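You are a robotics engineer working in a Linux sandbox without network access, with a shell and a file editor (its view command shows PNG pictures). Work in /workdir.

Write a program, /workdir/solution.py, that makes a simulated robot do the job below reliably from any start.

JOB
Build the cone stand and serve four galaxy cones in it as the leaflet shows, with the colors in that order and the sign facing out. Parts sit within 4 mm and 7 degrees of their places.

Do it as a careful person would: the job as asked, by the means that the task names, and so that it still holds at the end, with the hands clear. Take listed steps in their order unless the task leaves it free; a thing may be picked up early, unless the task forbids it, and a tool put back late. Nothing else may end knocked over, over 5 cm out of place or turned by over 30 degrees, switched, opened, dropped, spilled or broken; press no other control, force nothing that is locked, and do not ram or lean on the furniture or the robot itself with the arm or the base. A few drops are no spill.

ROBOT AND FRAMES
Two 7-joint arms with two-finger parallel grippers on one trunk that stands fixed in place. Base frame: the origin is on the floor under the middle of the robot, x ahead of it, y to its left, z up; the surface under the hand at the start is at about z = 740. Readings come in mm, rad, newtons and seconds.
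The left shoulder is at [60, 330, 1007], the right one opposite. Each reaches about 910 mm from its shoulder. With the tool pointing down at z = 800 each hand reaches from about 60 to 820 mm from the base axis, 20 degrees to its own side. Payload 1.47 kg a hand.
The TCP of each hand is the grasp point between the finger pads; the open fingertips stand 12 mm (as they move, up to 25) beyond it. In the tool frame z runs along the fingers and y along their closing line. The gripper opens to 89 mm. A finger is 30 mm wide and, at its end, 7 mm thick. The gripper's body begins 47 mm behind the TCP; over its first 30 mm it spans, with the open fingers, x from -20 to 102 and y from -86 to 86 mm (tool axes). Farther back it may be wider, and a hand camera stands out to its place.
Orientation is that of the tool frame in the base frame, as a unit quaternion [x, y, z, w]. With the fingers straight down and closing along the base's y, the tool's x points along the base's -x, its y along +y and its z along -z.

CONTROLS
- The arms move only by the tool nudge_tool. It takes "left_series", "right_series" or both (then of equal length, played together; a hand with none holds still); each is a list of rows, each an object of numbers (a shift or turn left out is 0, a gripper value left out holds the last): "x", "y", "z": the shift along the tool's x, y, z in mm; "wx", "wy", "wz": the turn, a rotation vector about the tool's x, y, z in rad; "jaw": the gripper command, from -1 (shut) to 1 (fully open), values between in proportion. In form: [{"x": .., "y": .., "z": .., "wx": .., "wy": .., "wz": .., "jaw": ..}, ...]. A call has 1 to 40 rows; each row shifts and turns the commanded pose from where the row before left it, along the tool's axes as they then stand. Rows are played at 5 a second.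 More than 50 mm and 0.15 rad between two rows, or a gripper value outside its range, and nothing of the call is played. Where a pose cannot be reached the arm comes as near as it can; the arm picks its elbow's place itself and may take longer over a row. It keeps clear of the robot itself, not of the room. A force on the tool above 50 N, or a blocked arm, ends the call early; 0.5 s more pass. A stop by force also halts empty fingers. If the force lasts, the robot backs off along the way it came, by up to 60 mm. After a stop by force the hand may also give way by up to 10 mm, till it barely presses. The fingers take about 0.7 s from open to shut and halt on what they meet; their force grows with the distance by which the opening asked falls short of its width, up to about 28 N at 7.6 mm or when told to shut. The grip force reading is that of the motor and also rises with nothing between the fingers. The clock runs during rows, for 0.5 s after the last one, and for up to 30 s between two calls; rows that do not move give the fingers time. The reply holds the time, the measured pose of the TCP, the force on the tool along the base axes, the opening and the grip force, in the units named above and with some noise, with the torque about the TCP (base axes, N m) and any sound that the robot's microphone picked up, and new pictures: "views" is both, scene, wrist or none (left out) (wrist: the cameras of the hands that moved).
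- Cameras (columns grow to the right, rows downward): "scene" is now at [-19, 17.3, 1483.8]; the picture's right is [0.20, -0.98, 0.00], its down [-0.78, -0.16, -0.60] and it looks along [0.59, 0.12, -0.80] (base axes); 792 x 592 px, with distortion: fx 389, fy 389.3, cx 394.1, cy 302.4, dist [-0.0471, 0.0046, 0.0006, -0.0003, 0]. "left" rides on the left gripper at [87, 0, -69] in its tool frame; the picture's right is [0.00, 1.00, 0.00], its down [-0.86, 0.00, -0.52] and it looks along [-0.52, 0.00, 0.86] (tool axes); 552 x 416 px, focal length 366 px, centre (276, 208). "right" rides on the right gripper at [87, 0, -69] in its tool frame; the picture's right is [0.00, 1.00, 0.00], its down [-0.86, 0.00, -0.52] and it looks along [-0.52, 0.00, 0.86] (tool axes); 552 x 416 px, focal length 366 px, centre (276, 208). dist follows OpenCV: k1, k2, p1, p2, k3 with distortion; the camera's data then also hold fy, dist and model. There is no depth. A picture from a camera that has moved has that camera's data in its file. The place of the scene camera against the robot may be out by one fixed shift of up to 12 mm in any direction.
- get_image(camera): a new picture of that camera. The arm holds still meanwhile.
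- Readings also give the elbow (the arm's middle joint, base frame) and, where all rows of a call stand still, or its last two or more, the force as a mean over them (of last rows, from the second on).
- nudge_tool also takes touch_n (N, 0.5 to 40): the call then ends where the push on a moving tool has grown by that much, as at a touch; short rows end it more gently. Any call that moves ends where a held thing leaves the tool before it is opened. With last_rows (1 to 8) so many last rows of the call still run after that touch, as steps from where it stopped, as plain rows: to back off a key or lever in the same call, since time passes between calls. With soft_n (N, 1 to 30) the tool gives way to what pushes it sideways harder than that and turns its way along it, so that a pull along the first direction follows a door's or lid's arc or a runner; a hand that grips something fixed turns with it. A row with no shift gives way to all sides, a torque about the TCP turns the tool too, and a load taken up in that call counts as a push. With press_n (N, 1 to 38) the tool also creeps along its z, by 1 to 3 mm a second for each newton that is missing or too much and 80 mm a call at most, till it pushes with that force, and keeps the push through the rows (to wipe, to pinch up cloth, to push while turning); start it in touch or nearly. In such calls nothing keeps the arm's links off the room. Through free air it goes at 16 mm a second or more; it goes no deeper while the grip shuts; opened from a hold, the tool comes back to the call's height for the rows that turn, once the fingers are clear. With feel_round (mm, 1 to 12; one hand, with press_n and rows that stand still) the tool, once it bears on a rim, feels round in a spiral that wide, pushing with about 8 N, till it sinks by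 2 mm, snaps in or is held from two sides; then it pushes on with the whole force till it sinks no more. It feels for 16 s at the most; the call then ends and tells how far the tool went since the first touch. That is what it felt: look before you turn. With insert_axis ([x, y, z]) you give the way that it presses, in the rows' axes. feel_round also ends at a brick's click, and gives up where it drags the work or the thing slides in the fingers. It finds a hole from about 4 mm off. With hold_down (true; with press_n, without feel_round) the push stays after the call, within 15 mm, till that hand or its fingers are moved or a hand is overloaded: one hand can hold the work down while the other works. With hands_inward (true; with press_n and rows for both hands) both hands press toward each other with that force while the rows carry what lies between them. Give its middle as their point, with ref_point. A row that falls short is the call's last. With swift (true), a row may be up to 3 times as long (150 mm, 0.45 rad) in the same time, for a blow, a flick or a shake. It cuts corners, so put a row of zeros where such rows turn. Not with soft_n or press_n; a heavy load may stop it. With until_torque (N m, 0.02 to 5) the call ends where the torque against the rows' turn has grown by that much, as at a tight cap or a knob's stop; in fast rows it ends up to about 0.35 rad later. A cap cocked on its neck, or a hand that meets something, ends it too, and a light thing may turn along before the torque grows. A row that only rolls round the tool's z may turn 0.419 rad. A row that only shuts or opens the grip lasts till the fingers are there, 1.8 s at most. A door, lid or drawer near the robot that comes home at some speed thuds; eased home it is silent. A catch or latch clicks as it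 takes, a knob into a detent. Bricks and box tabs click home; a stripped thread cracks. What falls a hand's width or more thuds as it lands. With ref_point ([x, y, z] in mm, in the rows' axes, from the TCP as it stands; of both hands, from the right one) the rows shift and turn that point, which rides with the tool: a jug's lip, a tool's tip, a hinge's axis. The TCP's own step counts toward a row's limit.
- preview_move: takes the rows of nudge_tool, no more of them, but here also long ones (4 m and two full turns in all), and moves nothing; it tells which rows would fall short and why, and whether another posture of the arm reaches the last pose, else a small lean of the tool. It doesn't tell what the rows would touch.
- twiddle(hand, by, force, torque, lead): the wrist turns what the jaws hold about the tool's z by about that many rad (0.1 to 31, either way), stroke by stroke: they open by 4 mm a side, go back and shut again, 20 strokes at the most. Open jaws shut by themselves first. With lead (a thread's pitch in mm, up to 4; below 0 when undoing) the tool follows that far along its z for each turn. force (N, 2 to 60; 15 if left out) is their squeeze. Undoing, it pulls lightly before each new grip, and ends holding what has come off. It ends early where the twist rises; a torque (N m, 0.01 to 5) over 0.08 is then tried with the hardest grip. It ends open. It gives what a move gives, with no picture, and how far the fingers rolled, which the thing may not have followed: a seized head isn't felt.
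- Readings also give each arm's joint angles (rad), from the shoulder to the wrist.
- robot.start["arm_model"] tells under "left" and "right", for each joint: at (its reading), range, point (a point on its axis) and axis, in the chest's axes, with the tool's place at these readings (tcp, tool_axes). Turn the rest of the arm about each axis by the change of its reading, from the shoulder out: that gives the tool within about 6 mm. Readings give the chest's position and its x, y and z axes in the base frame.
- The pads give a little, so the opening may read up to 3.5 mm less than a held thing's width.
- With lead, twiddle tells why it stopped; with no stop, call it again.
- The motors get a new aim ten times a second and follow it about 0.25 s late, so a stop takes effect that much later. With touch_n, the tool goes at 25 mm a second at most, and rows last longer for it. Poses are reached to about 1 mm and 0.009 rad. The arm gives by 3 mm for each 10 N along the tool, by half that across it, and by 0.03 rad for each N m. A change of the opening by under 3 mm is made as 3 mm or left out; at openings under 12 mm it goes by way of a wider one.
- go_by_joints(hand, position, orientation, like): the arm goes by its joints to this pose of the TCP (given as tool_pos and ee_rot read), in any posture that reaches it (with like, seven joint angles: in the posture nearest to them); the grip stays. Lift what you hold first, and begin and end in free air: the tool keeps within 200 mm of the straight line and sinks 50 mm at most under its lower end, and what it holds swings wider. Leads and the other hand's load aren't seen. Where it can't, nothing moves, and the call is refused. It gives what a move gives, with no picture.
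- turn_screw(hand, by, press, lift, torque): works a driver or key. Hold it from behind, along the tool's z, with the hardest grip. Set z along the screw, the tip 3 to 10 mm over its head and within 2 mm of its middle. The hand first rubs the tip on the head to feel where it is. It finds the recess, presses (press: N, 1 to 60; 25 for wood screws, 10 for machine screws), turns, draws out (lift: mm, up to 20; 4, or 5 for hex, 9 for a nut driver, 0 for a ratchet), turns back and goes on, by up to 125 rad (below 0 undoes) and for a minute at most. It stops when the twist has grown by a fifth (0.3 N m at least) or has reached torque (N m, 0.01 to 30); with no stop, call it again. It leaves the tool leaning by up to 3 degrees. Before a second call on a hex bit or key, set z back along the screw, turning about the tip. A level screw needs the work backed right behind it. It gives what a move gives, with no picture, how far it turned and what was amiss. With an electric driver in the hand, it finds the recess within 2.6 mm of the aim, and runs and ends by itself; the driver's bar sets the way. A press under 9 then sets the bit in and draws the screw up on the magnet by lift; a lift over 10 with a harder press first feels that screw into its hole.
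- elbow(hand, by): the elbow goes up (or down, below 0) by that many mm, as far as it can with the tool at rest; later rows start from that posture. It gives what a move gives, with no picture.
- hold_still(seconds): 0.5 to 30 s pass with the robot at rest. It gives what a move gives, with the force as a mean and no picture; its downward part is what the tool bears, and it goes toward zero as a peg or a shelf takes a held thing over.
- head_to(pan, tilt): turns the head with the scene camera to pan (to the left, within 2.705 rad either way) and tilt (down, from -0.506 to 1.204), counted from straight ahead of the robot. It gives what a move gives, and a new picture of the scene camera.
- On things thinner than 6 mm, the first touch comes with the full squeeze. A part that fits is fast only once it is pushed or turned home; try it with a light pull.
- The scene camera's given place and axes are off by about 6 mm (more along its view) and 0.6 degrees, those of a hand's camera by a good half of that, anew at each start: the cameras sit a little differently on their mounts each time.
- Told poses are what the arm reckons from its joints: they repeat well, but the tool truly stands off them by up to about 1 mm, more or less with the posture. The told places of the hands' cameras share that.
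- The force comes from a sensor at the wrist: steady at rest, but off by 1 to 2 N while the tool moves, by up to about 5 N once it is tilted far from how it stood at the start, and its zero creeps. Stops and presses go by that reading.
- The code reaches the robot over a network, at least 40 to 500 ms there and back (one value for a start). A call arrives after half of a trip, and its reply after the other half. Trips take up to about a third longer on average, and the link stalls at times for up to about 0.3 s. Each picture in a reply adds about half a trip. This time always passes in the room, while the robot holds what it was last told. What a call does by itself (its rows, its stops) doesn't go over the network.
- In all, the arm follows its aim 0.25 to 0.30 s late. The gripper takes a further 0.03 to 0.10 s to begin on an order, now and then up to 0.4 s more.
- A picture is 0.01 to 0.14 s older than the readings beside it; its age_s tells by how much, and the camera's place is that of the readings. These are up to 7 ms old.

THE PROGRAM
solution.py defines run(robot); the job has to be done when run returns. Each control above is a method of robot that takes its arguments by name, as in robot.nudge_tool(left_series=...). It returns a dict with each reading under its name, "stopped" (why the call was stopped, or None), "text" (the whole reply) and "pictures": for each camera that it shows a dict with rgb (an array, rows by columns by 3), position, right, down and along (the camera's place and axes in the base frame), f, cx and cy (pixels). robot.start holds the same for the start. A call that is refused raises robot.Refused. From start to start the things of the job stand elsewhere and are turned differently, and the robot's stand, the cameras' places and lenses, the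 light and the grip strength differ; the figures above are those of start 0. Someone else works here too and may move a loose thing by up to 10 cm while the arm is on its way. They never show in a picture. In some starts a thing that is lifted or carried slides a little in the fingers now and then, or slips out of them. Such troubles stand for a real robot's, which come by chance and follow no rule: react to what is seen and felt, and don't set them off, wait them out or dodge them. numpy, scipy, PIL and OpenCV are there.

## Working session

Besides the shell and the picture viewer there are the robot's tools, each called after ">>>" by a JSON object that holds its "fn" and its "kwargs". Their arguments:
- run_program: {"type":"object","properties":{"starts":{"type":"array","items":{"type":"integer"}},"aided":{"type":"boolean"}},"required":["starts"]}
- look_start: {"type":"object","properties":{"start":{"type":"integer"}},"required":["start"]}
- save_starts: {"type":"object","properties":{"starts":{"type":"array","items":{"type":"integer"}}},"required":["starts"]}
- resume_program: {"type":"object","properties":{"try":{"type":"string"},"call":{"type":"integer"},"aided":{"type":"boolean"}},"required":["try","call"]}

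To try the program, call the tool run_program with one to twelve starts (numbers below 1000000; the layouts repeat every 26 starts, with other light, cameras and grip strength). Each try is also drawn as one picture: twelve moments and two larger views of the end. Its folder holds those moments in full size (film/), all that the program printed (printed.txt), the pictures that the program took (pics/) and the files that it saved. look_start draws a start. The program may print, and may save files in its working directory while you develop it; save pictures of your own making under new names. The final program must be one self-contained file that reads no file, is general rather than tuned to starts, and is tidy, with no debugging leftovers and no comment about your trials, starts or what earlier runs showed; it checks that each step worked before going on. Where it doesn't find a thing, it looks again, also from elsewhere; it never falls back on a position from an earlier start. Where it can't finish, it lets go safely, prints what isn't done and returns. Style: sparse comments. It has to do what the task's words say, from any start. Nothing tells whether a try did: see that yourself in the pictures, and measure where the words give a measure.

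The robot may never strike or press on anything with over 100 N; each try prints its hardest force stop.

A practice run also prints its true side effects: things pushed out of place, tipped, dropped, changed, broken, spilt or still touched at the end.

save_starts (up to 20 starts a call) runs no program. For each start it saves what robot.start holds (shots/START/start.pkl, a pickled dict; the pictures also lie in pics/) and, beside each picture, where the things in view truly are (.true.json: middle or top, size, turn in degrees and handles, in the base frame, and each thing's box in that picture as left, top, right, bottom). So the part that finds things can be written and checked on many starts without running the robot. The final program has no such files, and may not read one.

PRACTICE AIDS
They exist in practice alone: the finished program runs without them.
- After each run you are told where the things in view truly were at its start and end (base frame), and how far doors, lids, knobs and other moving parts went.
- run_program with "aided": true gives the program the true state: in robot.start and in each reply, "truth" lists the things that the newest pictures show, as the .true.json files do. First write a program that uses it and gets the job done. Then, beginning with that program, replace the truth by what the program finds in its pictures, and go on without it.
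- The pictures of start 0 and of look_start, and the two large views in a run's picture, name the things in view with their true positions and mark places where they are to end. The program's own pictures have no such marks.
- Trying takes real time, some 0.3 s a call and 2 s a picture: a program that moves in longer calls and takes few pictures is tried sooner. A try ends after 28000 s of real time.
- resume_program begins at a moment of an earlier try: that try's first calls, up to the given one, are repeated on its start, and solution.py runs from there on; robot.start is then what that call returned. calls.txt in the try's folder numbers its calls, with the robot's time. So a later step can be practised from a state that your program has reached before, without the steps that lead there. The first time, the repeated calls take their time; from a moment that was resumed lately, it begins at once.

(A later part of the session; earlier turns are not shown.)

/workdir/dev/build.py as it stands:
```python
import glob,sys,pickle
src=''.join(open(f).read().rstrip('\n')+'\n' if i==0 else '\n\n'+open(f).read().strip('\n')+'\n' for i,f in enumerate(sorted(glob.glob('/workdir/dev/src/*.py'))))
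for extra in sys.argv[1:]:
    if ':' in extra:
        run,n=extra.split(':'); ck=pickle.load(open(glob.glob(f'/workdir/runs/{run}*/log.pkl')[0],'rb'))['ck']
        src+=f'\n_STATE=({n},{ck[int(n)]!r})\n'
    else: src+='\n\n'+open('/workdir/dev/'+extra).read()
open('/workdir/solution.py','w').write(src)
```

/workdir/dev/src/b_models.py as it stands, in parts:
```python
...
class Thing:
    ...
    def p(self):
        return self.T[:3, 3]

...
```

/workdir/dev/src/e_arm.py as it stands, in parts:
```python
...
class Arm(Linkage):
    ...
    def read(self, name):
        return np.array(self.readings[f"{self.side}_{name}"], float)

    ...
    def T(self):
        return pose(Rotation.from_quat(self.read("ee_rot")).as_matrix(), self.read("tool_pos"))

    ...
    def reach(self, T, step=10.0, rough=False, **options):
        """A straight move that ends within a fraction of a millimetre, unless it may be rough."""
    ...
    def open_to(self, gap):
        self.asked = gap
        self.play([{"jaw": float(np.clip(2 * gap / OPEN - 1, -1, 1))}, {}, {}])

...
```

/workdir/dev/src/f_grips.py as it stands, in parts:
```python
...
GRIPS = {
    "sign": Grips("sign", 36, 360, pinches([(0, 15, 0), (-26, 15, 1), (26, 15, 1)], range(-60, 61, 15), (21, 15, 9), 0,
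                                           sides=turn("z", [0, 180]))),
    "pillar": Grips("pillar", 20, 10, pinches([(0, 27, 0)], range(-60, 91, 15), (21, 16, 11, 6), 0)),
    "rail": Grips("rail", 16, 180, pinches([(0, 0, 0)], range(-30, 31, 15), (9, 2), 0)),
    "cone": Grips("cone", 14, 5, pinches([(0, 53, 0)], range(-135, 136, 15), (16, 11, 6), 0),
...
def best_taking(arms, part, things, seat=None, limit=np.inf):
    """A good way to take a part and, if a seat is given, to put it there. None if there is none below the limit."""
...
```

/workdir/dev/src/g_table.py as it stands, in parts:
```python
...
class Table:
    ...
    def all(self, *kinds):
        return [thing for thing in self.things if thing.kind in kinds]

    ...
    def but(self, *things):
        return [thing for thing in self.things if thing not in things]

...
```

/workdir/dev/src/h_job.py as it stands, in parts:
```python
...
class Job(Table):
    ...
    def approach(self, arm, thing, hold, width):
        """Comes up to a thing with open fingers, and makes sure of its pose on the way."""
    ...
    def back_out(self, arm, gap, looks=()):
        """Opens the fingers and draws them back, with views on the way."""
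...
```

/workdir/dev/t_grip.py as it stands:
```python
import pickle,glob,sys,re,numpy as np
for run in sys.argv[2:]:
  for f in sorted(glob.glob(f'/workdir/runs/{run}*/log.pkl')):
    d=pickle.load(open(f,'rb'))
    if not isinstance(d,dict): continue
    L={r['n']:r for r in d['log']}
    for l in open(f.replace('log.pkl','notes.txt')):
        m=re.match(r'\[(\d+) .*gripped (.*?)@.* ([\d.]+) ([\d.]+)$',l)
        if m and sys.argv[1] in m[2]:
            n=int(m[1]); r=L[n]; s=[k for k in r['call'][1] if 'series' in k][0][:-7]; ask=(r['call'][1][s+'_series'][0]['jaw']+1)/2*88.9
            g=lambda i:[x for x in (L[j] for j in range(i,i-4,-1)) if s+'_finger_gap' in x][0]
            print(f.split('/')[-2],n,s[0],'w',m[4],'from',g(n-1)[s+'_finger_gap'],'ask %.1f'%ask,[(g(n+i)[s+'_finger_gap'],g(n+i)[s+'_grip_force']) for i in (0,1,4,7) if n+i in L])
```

```bash
cd /workdir/dev; export OMP_NUM_THREADS=1 OPENBLAS_NUM_THREADS=1; python3 t_grip.py wafer 025 026; cat > x1.py <<'E'
def _build(self):
    def rd(a): return f'{a.gap:.1f}/{float(a.read("grip_force")):.1f}'
    for k,c in enumerate(sorted(self.all('wafer'),key=lambda c:c.p[0])[:3]):
        t=best_taking(self.arms,c,self.but(c)); a=t.arm; hold=t.spin@t.hold
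        self.approach(a,c,hold,t.width); a.reach(c.T@hold,5,touch_n=7); out=[]
        for ask in np.arange(11,(7.4,5.9,3)[k],-0.5):
            a.open_to(max(ask+3.2,12.2)); a.open_to(ask); out.append(f'{ask:.1f}:'+rd(a))
        print('wafer',k,*out); self.back_out(a,30)
    g=GRIPS['cone']; keep=(g.width>22)&(g.width<30)
    g.T,g.width,g.cost,g.firm=g.T[keep],g.width[keep],g.cost[keep],g.firm[keep]
    for k,c in enumerate(sorted(self.all('cone'),key=lambda c:c.p[0])[:3:2]):
        t=best_taking(self.arms,c,self.but(c)); a=t.arm; hold=t.spin@t.hold
        self.approach(a,c,hold,t.width); a.reach(c.T@hold,5,touch_n=7); out=[]
        for ask in np.arange(2,(-4.1,-7)[k],-0.7)+t.width:
            a.open_to(ask+3.2); a.open_to(ask); out.append(f'{ask:.1f}:'+rd(a))
        print('cone',k,round(t.width,1),*out); self.back_out(a,44)
Job.build=_build
E
python3 build.py h.py x1.py 026_start32:294
```

```text
025_start0 561 r w 10.95 from 28.8 ask 8.0 [(10.4, 5.8), (10.4, 6.4), (10.4, 5.9), (7.6, 0.0)]
025_start1 734 r w 10.95 from 28.8 ask 8.0 [(9.3, 11.2), (9.3, 11.7), (9.3, 11.6), (9.3, 11.8)]
025_start1 771 r w 10.95 from 29.1 ask 8.0 [(9.9, 10.9), (9.6, 11.1), (9.6, 11.0), (9.6, 10.9)]
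025_start1 808 r w 10.95 from 28.8 ask 8.0 [(9.6, 12.9), (9.6, 13.0), (9.6, 12.6), (9.6, 12.9)]
025_start1 845 r w 10.95 from 28.8 ask 8.0 [(9.6, 12.8), (9.6, 12.8), (9.6, 12.7), (9.6, 12.2)]
026_start29 820 r w 10.97 from 28.9 ask 8.0 [(10.8, 5.1), (10.8, 5.6), (10.8, 5.1), (10.8, 5.9)]
026_start29 855 r w 10.97 from 29.2 ask 8.0 [(10.8, 4.2), (10.8, 4.2), (10.8, 4.4), (10.5, 4.6)]
026_start29 890 r w 10.97 from 29.2 ask 8.0 [(10.8, 4.5), (10.8, 5.0), (10.8, 4.4), (10.8, 4.8)]
026_start29 926 r w 10.97 from 29.2 ask 8.0 [(10.8, 4.2), (10.8, 4.4), (10.8, 3.9), (10.8, 4.1)]
```

>>> {"fn": "resume_program", "kwargs": {"try": "026_start32", "call": 294, "aided": true}}

```text
start 32: the program ran to its end; ended at 683 s after 198 calls; force stops 0; side effects: none; picture: runs/028_start32/film.png
truly, at the start (base frame, mm): cone stand base middle [511.0, 140.0, 749.0], turned -40.0 degrees; galaxy sign middle [866.0, -238.0, 772.0], turned -94.0 degrees; stand pillar middle [494.0, -145.0, 782.0], turned -151.0 degrees; stand pillar middle [692.0, -58.0, 782.0], turned -83.0 degrees; holed rail middle [701.0, 371.0, 764.0], turned 0.0 degrees; waffle cone middle [384.0, 441.0, 754.0], turned 23.0 degrees; blue ice cream ball middle [405.0, -247.0, 762.0], turned 23.0 degrees; wafer roll middle [683.0, -257.0, 783.0], turned -94.0 degrees; waffle cone middle [734.0, 252.0, 754.0], turned 20.0 degrees; pink ice cream ball middle [503.0, -73.0, 762.0], turned 178.0 degrees; wafer roll middle [719.0, -260.0, 783.0], turned -94.0 degrees; waffle cone middle [704.0, 516.0, 764.0], turned 164.0 degrees; black ice cream ball middle [588.0, -83.0, 762.0], turned -89.0 degrees; wafer roll middle [755.0, -263.0, 783.0], turned -94.0 degrees; waffle cone middle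 [897.0, 490.0, 757.0], turned 64.0 degrees; purple ice cream ball middle [611.0, -199.0, 771.0], turned 139.0 degrees
truly, at the end (base frame, mm): cone stand base middle [511.0, 140.0, 749.0], turned -40.0 degrees; galaxy sign middle [484.0, 107.0, 774.0], turned -40.0 degrees; stand pillar middle [407.0, 246.0, 791.0], turned -111.0 degrees; stand pillar middle [633.0, 56.0, 791.0], turned -74.0 degrees; holed rail middle [520.0, 151.0, 828.0], turned -40.0 degrees; waffle cone middle [384.0, 441.0, 754.0], turned 26.0 degrees; blue ice cream ball middle [405.0, -247.0, 762.0], turned 23.0 degrees; wafer roll middle [679.0, -258.0, 783.0], turned -95.0 degrees; waffle cone middle [734.0, 252.0, 754.0], turned 18.0 degrees; pink ice cream ball middle [503.0, -73.0, 762.0], turned 178.0 degrees; wafer roll middle [715.0, -261.0, 783.0], turned -94.0 degrees; waffle cone middle [704.0, 516.0, 764.0], turned 164.0 degrees; black ice cream ball middle [588.0, -83.0, 762.0], turned -89.0 degrees; wafer roll middle [751.0, -263.0, 783.0], turned -98.0 degrees; waffle cone middle [897.0, 490.0, 757.0], turned 64.0 degrees; purple ice cream ball middle [608.0, -200.0, 771.0], turned 139.0 degrees
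wafer 0 11.0:11.2/0.0 10.5:10.8/0.7 10.0:10.8/2.8 9.5:10.8/2.9 9.0:10.8/3.2 8.5:10.1/9.7 8.0:9.4/11.4 7.5:9.4/4.2
wafer 1 11.0:11.2/0.0 10.5:10.8/0.2 10.0:10.8/2.7 9.5:10.8/3.5 9.0:10.8/3.2 8.5:9.4/9.3 8.0:10.1/3.1 7.5:10.1/4.8 7.0:8.8/12.6 6.5:9.1/6.1 6.0:9.1/7.1
wafer 2 11.0:11.2/0.0 10.5:10.8/0.7 10.0:10.8/1.7 9.5:10.8/2.7 9.0:10.8/3.1 8.5:10.5/6.3 8.0:10.1/11.9 7.5:10.1/7.2 7.0:9.4/12.9 6.5:9.4/7.9 6.0:9.1/14.2 5.5:9.1/8.5 5.0:8.8/15.0 4.5:8.4/17.1 4.0:8.4/17.9 3.5:8.0/18.3
cone 0 26.7 28.7:28.3/0.2 28.0:28.3/0.1 27.3:27.3/0.1 26.6:26.2/0.2 25.9:26.2/0.7 25.2:25.9/1.7 24.5:25.9/3.9 23.8:25.9/5.5 23.1:25.9/6.9
cone 1 26.7 28.7:28.3/0.2 28.0:28.3/0.2 27.3:27.3/0.0 26.6:26.2/0.8 25.9:25.9/1.3 25.2:25.9/1.3 24.5:25.9/1.6 23.8:25.5/5.9 23.1:25.5/5.8 22.4:25.5/6.5 21.7:25.5/9.2 21.0:25.2/12.4 20.3:24.8/12.5
The stand is built and the four cones are served.
```

```bash
cd /workdir/dev; ls; wc -l src/*.py
```

```text
build.py
cal.pkl
data.py
e1.py
e2.py
e3.py
ed.py
h.py
lib.py
mont.py
ortho.py
sheet.py
src
src_bak5
src_old
stock.pkl
t_all.py
t_arm.py
t_ball.py
t_block.py
t_board.py
t_cal.py
t_cal2.py
t_cone.py
t_cue.py
t_ev.py
t_far.py
t_feas.py
t_grip.py
t_log.py
t_map.py
t_ncc.py
t_opt.py
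t_over.py
t_over2.py
t_page.py
t_plan.py
t_prof.py
t_reach.py
t_search.py
t_shape.py
t_shape2.py
t_show.py
t_sign.py
t_stock.py
t_sum.py
t_survey.py
t_true.py
t_truth.py
t_waf.py
t_weigh.py
t_weighall.py
t_x.py
t_y.py
t_zoom.py
true_worlds.pkl
worlds.pkl
x1.py
xlib.py
  145 src/a_geometry.py
  172 src/b_models.py
  247 src/c_vision.py
  149 src/d_search.py
  226 src/e_arm.py
  207 src/f_grips.py
  224 src/g_table.py
  365 src/h_job.py
 1735 total
```

```bash
cd /workdir/dev; cat src/h_job.py
```

```text
# ---------------------------------------------------------------- the job

# Offsets at which a part is tried if it doesn't go straight in, and how coarse they are for each kind.
HOPS = np.array([(x, y, 0) for x, y in [(0, 0), (1, 0), (-1, 0), (2, 0), (-2, 0), (0.5, 0.9), (-0.5, -0.9), (-0.5, 0.9),
                                        (0.5, -0.9), (1.5, 0.9), (-1.5, -0.9), (-1.5, 0.9), (1.5, -0.9), (0, 1.8),
                                        (0, -1.8), (3, 0), (-3, 0)]])
HOP_SIZE = {"cone": 4.0, "ball": 2.0, "wafer": 1.5}


class Job(Table):
    arm = board_home = None

    def stand(self):
        """The base and what sits fast on it."""
        return [self.the("base"), *filter(None, [self.sitter("rail", 0)])]

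    # ------------------------------------------------------------ taking

    def renew(self, thing, views, hiding=()):
        """Corrects a thing's pose from close views. Tells whether they bear it out."""
        found, score = self.refit(thing, views, hiding)
        note("renew", thing, found, score)
        if score and score > SURE:
            self.correct(thing, found.T)
        return score is None or score > SURE

    def approach(self, arm, thing, hold, width):
        """Comes up to a thing with open fingers, and makes sure of its pose on the way."""
        plays = spaced(LEAST_PLAY, min(GRIPS[thing.kind].play, OPEN - width), 3)
        room = hand_room(np.array([thing.T @ hold] * len(plays)), width + plays, self.but(thing), 4)
        self.arm = self.use(arm)
        arm.open_to(width + plays[room >= min(room[0], 4) - 0.3].max())
        arm.travel(thing.T @ hold @ shift(z=-LOOKS[0]), self.things)
        views = []
        for back in LOOKS:
            arm.reach(thing.T @ hold @ shift(z=-back), 8)
            views.append(arm.look())
            if not self.renew(thing, views):
                raise Trouble(f"the {thing} is no longer where it was")

    def grip(self, arm, thing, T, width):
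        try:
            arm.reach(T, 5, touch_n=7)
            arm.open_to(squeezed(thing.kind, width))
            note("gripped", thing, arm.gap, width)
            if abs(arm.gap - width + 2) > 5 or arm.gap < arm.asked + 1:
                raise Trouble(f"the grip on the {thing} failed")
        except Trouble:
            self.back_out(arm, width + LEAST_PLAY + 2)
            raise

    def take(self, taking):
        arm, part, hold, width = taking.arm, taking.part, taking.spin @ taking.hold, taking.width
        others = self.but(part)
        arm.failed_grips.append(part.T @ hold)
        self.approach(arm, part, hold, width)
        T, held = part.T @ hold, part.at(part.T @ taking.spin)
        way = way_out(arm, T, held, width, others)
        if way is None or hand_room(T, arm.gap, others) < -0.5:
            if distance(T, arm.failed_grips[-1]) > 1.5:
                arm.failed_grips.pop()
            raise Trouble(f"the {part} has to be taken another way")
        self.grip(arm, part, T, width)
        arm.load = held.at(inverse(arm.T) @ held.T)
        self.things.remove(part)
        arm.load_view = arm.look()
        for T in way:
            arm.reach(T, 5, touch_n=20, rough=True)
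        self.weigh_up(arm, arm.look())
        arm.failed_grips.pop()

    def drag(self, board, goal):
        """Slides the cone board over the table by its rack."""
        arm, grips, others = self.nearest(board), GRIPS[board.kind], self.but(board)
        cost = grips.cost + sum(awkwardness(arm, T @ grips.T, grips.width, LEAST_PLAY, others) for T in (board.T, goal))
        if cost.min() == np.inf:
            raise Trouble(f"no hand can get at the {board}")
        hold, width = grips.T[cost.argmin()], grips.width[cost.argmin()]
        self.approach(arm, board, hold, width)
        self.grip(arm, board, board.T @ hold, width)
        before = arm.T
        try:
            arm.reach(goal @ inverse(board.T) @ before, 4, rough=True, touch_n=25)
        finally:
            after = arm.T @ inverse(before) @ board.T
            board.T = frame(UP, after[:3, 0], [*after[:2, 3], TABLE])
            views = self.back_out(arm, OPEN, LOOKS[1:] + LOOKS[:1])
        self.renew(board, views)

    def back_out(self, arm, gap, looks=()):
        """Opens the fingers and draws them back, with views on the way."""
        arm.load, start, views = None, arm.T, []
        arm.open_to(min(gap, OPEN))
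        for back in looks or LOOKS[1:]:
            arm.slide(start @ shift(z=-back), 7)
            views += [arm.look()] if looks else []
        return views

    def weigh_up(self, arm, view):
        """Follows the load where it has slid or swung in the fingers since the last look."""
        before, hold = arm.load_view, arm.load.T
        if before.agrees(view, arm.load.at(before.tool @ hold)):
            note("still", arm.load.at(view.tool @ hold))
            return
        across = np.abs(hold[1, :3]) > 0.7
        upright = min(abs((seen_in.tool @ hold)[2, 2]) for seen_in in (before, view)) > 0.94
        spread = np.r_[(1.2, 1.2, 8) if upright else np.where(across, 0.7, 4), np.where(across, 5, 1)]
        downs = [unit(seen_in.tool[2, :3] * [-1, 0, -1]) for seen_in in (view, before)[:2 - upright]]

        def apparent(seen_in, guess):
            """The load's pose in the hand and its score, in which the edges that a slide would move count most."""
            found, share, count = fit(arm.load.at(seen_in.tool @ guess), [seen_in], spread, self.things, (12, 7, 4, 3, 2))
            if count:
                _, normals, offset, strength = match([found], seen_in, self.things, 3)
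                level = np.abs(normals[:, 1]) > 0.7
                share = (share + np.sum(level * (np.abs(offset) < 1.5) * (strength > 0.15)) / (level.sum() + 2)) / 2
            return inverse(seen_in.tool) @ found.T, share * min(count / 60, 1)

        (old, usual), pads = apparent(before, hold), shift(z=fingertip(arm.gap) - 10)
        best = apparent(view, old)
        for stage, (drops, swings, bar) in enumerate([(range(0, 26, 5), (-10, 0, 10), 0.96),
                                                      ((0, 8, 16), range(-96, 97, 12), 0.6), ((-6, 0, 6), (-8, 0, 8), 0.8)]):
            if best[1] < bar * usual:
                start = best[0] if stage == 2 else old
                fits = [apparent(view, shift(*drop * down) @ pads @ turn("y", swing) @ inverse(pads) @ start)
                        for down in downs for drop in drops for swing in swings]
                best = max([best, *[(T, 0.92 * share) for T, share in fits]], key=score_of)
        note("weigh", arm.load.at(view.tool @ hold), arm.load.at(view.tool @ best[0] @ inverse(old) @ hold), best[1])
        arm.load.T, arm.load_view = best[0] @ inverse(old) @ hold, view
        if best[1] < 0.5 * usual or angle(arm.load.axis, hold[:3, 2]) > 20:
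            raise Trouble(f"the {arm.load} has swung in the hand")

    # ------------------------------------------------------------ putting

    def bring(self, arm, goal, rise):
        """Carries the load to above a goal, turned whichever way suits the arm, and returns the view from there."""
        for _ in range(4):
            poses = putting(arm, arm.load.kind, goal, inverse(arm.load.T), arm.gap, self.things, rise)[0]
            arm.travel(moved(poses[:8], UP * rise), self.things)
            view, planned = arm.look(), arm.load.T
            self.weigh_up(arm, view)
            if distance(arm.load.T, planned) < 8 and angle(arm.load.axis, planned[:3, 2]) < 8:
                return view
        raise Trouble(f"the {arm.load} keeps sliding in the hand")

    @staticmethod
    def tool_for(arm, goal):
        """The tool's pose that puts the load at the goal with the least turn from the present one."""
        now = arm.carried.T
        if arm.load.kind not in FLAT:
            goal = frame(goal[:3, 2], now[:3, 0], goal[:3, 3])
        elif arm.load.kind == "rail" and goal[:3, 0] @ now[:3, 0] < 0:
            goal = goal @ FLIP
        return goal @ inverse(arm.load.T)

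    def sight(self, arm, view, kind, slot):
        """The pose of the seat below the load, as a view shows it."""
        base, *riders = self.stand()
        hiding = [*self.but(base, *riders), arm.carried]
        found, share, count = fit(base, [view], (1, 1, 0.01, 0.01, 0.01, 0.3), hiding, (5, 3, 2), riders)
        note("stand", base, found, share, count)
        if count > 150 and share < 0.35:
            raise Trouble("the stand is no longer where it was")
        if count > 60 and share > SURE:
            self.correct(base, found.T)
        seat = self.seat(kind, slot)
        if kind != "wafer":
            return seat
        ball = self.sitter("ball", slot)
        if not ball or not self.renew(ball, [view], [arm.carried]):
            raise Trouble("the ball is no longer on its seat")
        return moved(seat, (ball.p + 22 * ball.axis - seat[:3, 3]) * [1, 1, 0])

    def put(self, arm, kind, slot):
        depth = DEPTH[kind]
        for hops in (HOPS[:3], HOPS[:9], HOPS[9:]):
            view = self.bring(arm, self.seat(kind, slot), depth + HOVER)
            T = self.tool_for(arm, self.sight(arm, view, kind, slot))
            arm.reach(moved(T, UP * (depth + 7)), 6)
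            for hop in carry(turn("z", heading(T[:3, 1]) + 90), hops * HOP_SIZE.get(kind, 1)):
                if self.insert(arm, T, hop):
                    return self.release(arm)
            arm.reach(moved(T, UP * (depth + HOVER)), 5, rough=True)
        raise Trouble(f"the {arm.load} doesn't go in")

    def insert(self, arm, T, hop):
        """Lowers the load until it touches. Tells whether it is home."""
        kind, near = arm.load.kind, min(DEPTH[arm.load.kind], 14) + 3
        aim = moved(T, hop)
        if kind == "cone":
            # The tip swings about the hole in the rail.
            pivot = shift(*(T @ arm.load.T @ [0, 0, 15, 1])[:3])
            aim = pivot @ twist(np.r_[0, 0, 0, hop[1], -hop[0], 0] / 72) @ inverse(pivot) @ T
        if DEPTH[kind] > 14 and kind != "cone":
            near = DEPTH[kind] + 3
        stopped = arm.slide(moved(aim, UP * near), 4, touch_n=4)
        stopped = stopped or arm.slide(moved(aim, UP * -5), 1.3, touch_n=4)
        short = arm.T[2, 3] - aim[2, 3]
        note("insert", kind, hop[:2], short, bool(stopped), arm.read("force"))
        if short < (12 if kind == "wafer" else 5):
            return True
        arm.slide(moved(arm.T, UP * max(near - short, 4)), 3)
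        return False

    def release(self, arm):
        """Lets go, and sees whether the part stayed."""
        part = arm.carried
        self.things.append(part)
        views = self.back_out(arm, arm.gap + 10, LOOKS[::-1])
        if not self.renew(part, views):
            raise Trouble(f"the {part} didn't stay where it was put")

    def resting_place(self, arm, seat):
        """A free place on the table for the load, if possible one from which it can be taken to its seat."""
        load, base, hold = arm.load, self.the("base"), inverse(arm.load.T)
        spots = grid(range(360, 720, 30), np.arange(-420, self.the("cone board").p[1], 30), [TABLE + 5])
        room = np.min([thing.gap(spots) for thing in self.things], 0) - load.model.radius
        cost = np.maximum(70 - room, 0) / 8 + sum(np.abs(np.linalg.norm(spots - other.shoulder, axis=1) - 600)
                                                  for other in self.arms) / 150
        best = np.inf, None
        for _ in range(4):
            spot = spots[cost.argmin()]
            cost[np.linalg.norm(spots - spot, axis=1) < 90] = np.inf
            for T, there in laid(load.kind):
                rest = shift(*spot[:2]) @ T
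                there += putting(arm, load.kind, rest, hold, arm.gap, self.things, HOVER)[1].min(initial=np.inf)
                if there < best[0] and clearance(carry(rest, load.model.shell) + 9 * UP, self.things).min() > 5:
                    back = best_taking(self.arms, load.at(rest), self.things, seat, min(best[0] - there, 30))
                    best = min(best, (there + (back.cost if back else 40), rest), key=lambda pair: pair[0])
            if best[0] < 22:
                break
        note("rest", best[0])
        if best[1] is None:
            raise Stuck(f"there is no place to put the {load} down")
        return best[1]

    def lay_down(self, arm, seat):
        rest = self.resting_place(arm, seat)
        self.bring(arm, rest, HOVER)
        T = self.tool_for(arm, rest)
        arm.reach(moved(T, UP * 8), 5, rough=True, touch_n=4)
        arm.slide(moved(T, UP * -3), 1.5, touch_n=3)
        self.release(arm)

    # ------------------------------------------------------------ the steps

    def advance(self):
        """Seats one part of the first step that isn't done, or brings one nearer."""
        kind = self.open_seats()[0][0]
        slots = [slot for name, slot in self.open_seats() if name == kind]
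        seated = [self.sitter(kind, slot, (30, 30, 30)) for slot in range(len(SEATS[kind]))]
        pairs = [(seated[slot], slot) for slot in slots if seated[slot]] or [
            (part, self.order.index(part.colour) if part.colour else slots[0])
            for part in self.all(kind) if part not in seated]
        pairs.sort(key=lambda pair: np.linalg.norm(self.nearest(pair[0]).shoulder - pair[0].p))
        for part, slot in pairs:
            taking = best_taking(self.arms, part, self.but(part), self.seat(kind, slot))
            if taking:
                note("plan", part, slot, True, taking.cost, taking.arm.side, taking.width)
                self.take(taking)
                return self.put(taking.arm, kind, slot)
        for part, slot in pairs:
            taking = best_taking(self.arms, part, self.but(part))
            if self.make_room(part, taking.cost - 5 if taking else np.inf):
                return None
            if taking:
                note("plan", part, slot, False, taking.cost, taking.arm.side, taking.width)
                self.take(taking)
                return self.lay_down(taking.arm, self.seat(kind, slot))
        raise Stuck(f"no hand can get at the {pairs[0][0]}")

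    def free_way(self, board, goal):
        """Whether the board can slide to a goal without meeting anything that stands clear of it now."""
        others = [thing for thing in self.but(board) if board.gap(carry(thing.T, thing.model.shell)).min() > 3]
        skin = board.model.skin[board.model.skin[:, 2] > 4][::5]
        return clearance(carry(between(board.T, goal, 15), skin), others).min() > 2

    def make_room(self, part, limit):
        """Draws the cone board back if that lets a hand take the part at a cost below the limit."""
        board = self.the("cone board")
        if self.board_home is None and part.kind == "cone" and self.sitter("rail", 0):
            for way in (110, 80, 50):
                goal = moved(board.T, -way * board.T[:3, 0] * np.sign(board.T[0, 0]))
                things = [*self.but(part, board), board.at(goal)]
                if self.free_way(board, goal) and best_taking(self.arms, part, things, limit=limit):
                    note("drag", way, limit)
                    self.board_home = board.T
                    self.drag(board, goal)
                    self.take_stock(self.look_at(part, 260, 2))
                    return True
        return False

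    def tidy(self):
        """Puts the cone board back."""
        board = self.the("cone board")
        if distance(board.T, self.board_home) > 10:
            self.drag(board, self.board_home)
        self.board_home = None

    def recover(self):
        """Frees the hand in use, and looks round the place where things went wrong."""
        spot = Thing("ball", shift(*self.arm.T[:2, 3], TABLE + 30))
        if self.arm.load:
            self.lay_down(self.arm, self.seat(self.arm.load.kind, 0))
        self.take_stock(self.look_at(spot, 400, 2))

    def inspect(self):
        """Looks the whole stand over."""
        base = self.the("base")
        self.take_stock([view for x in (-70, 70)
                         for view in self.look_at(Thing("ball", base.T @ shift(x, ROW_Y, 125)), 300, 2)])

    def build(self):
        troubles, inspected, troubled = 0, False, False
        while troubled or not inspected or self.open_seats():
            note("step")
            try:
                if troubled:
                    self.recover()
                    troubled = False
                elif self.board_home is not None and all(kind != "cone" for kind, _ in self.open_seats()):
                    self.tidy()
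                elif self.open_seats():
                    inspected = False
                    self.advance()
                else:
                    self.inspect()
                    inspected = True
            except Trouble as trouble:
                print(trouble)
                note("trouble", trouble)
                troubles, troubled = troubles + 1, True
                if troubles > 20:
                    raise Stuck("too much has gone wrong")
        self.use(None)

    def give_up(self, reason):
        """Puts down what is held, takes the hands away and tells what is left to do."""
        print(f"The job is not finished: {reason}.")
        for arm in self.arms:
            with contextlib.suppress(Trouble, Stuck):
                if arm.load:
                    self.lay_down(arm, None)
            with contextlib.suppress(Trouble):
                if arm.load:
                    arm.slide(moved(arm.T, UP * (TABLE - arm.T[2, 3])), 4, touch_n=4)
                    self.back_out(arm, OPEN)
                arm.travel(PARKED[arm.side], self.things)
        left = self.open_seats() if self.order and self.all("base") else PLACES
        print("Not in place:", ", ".join(f"{kind} {slot + 1}" for kind, slot in left) or "nothing that was seen")


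def note(*what):
    pass


def run(robot):
    job = Job(robot)
    try:
        job.survey()
        job.build()
    except (Stuck, Trouble) as reason:
        job.give_up(reason)
    else:
        print("The stand is built and the four cones are served.")
```

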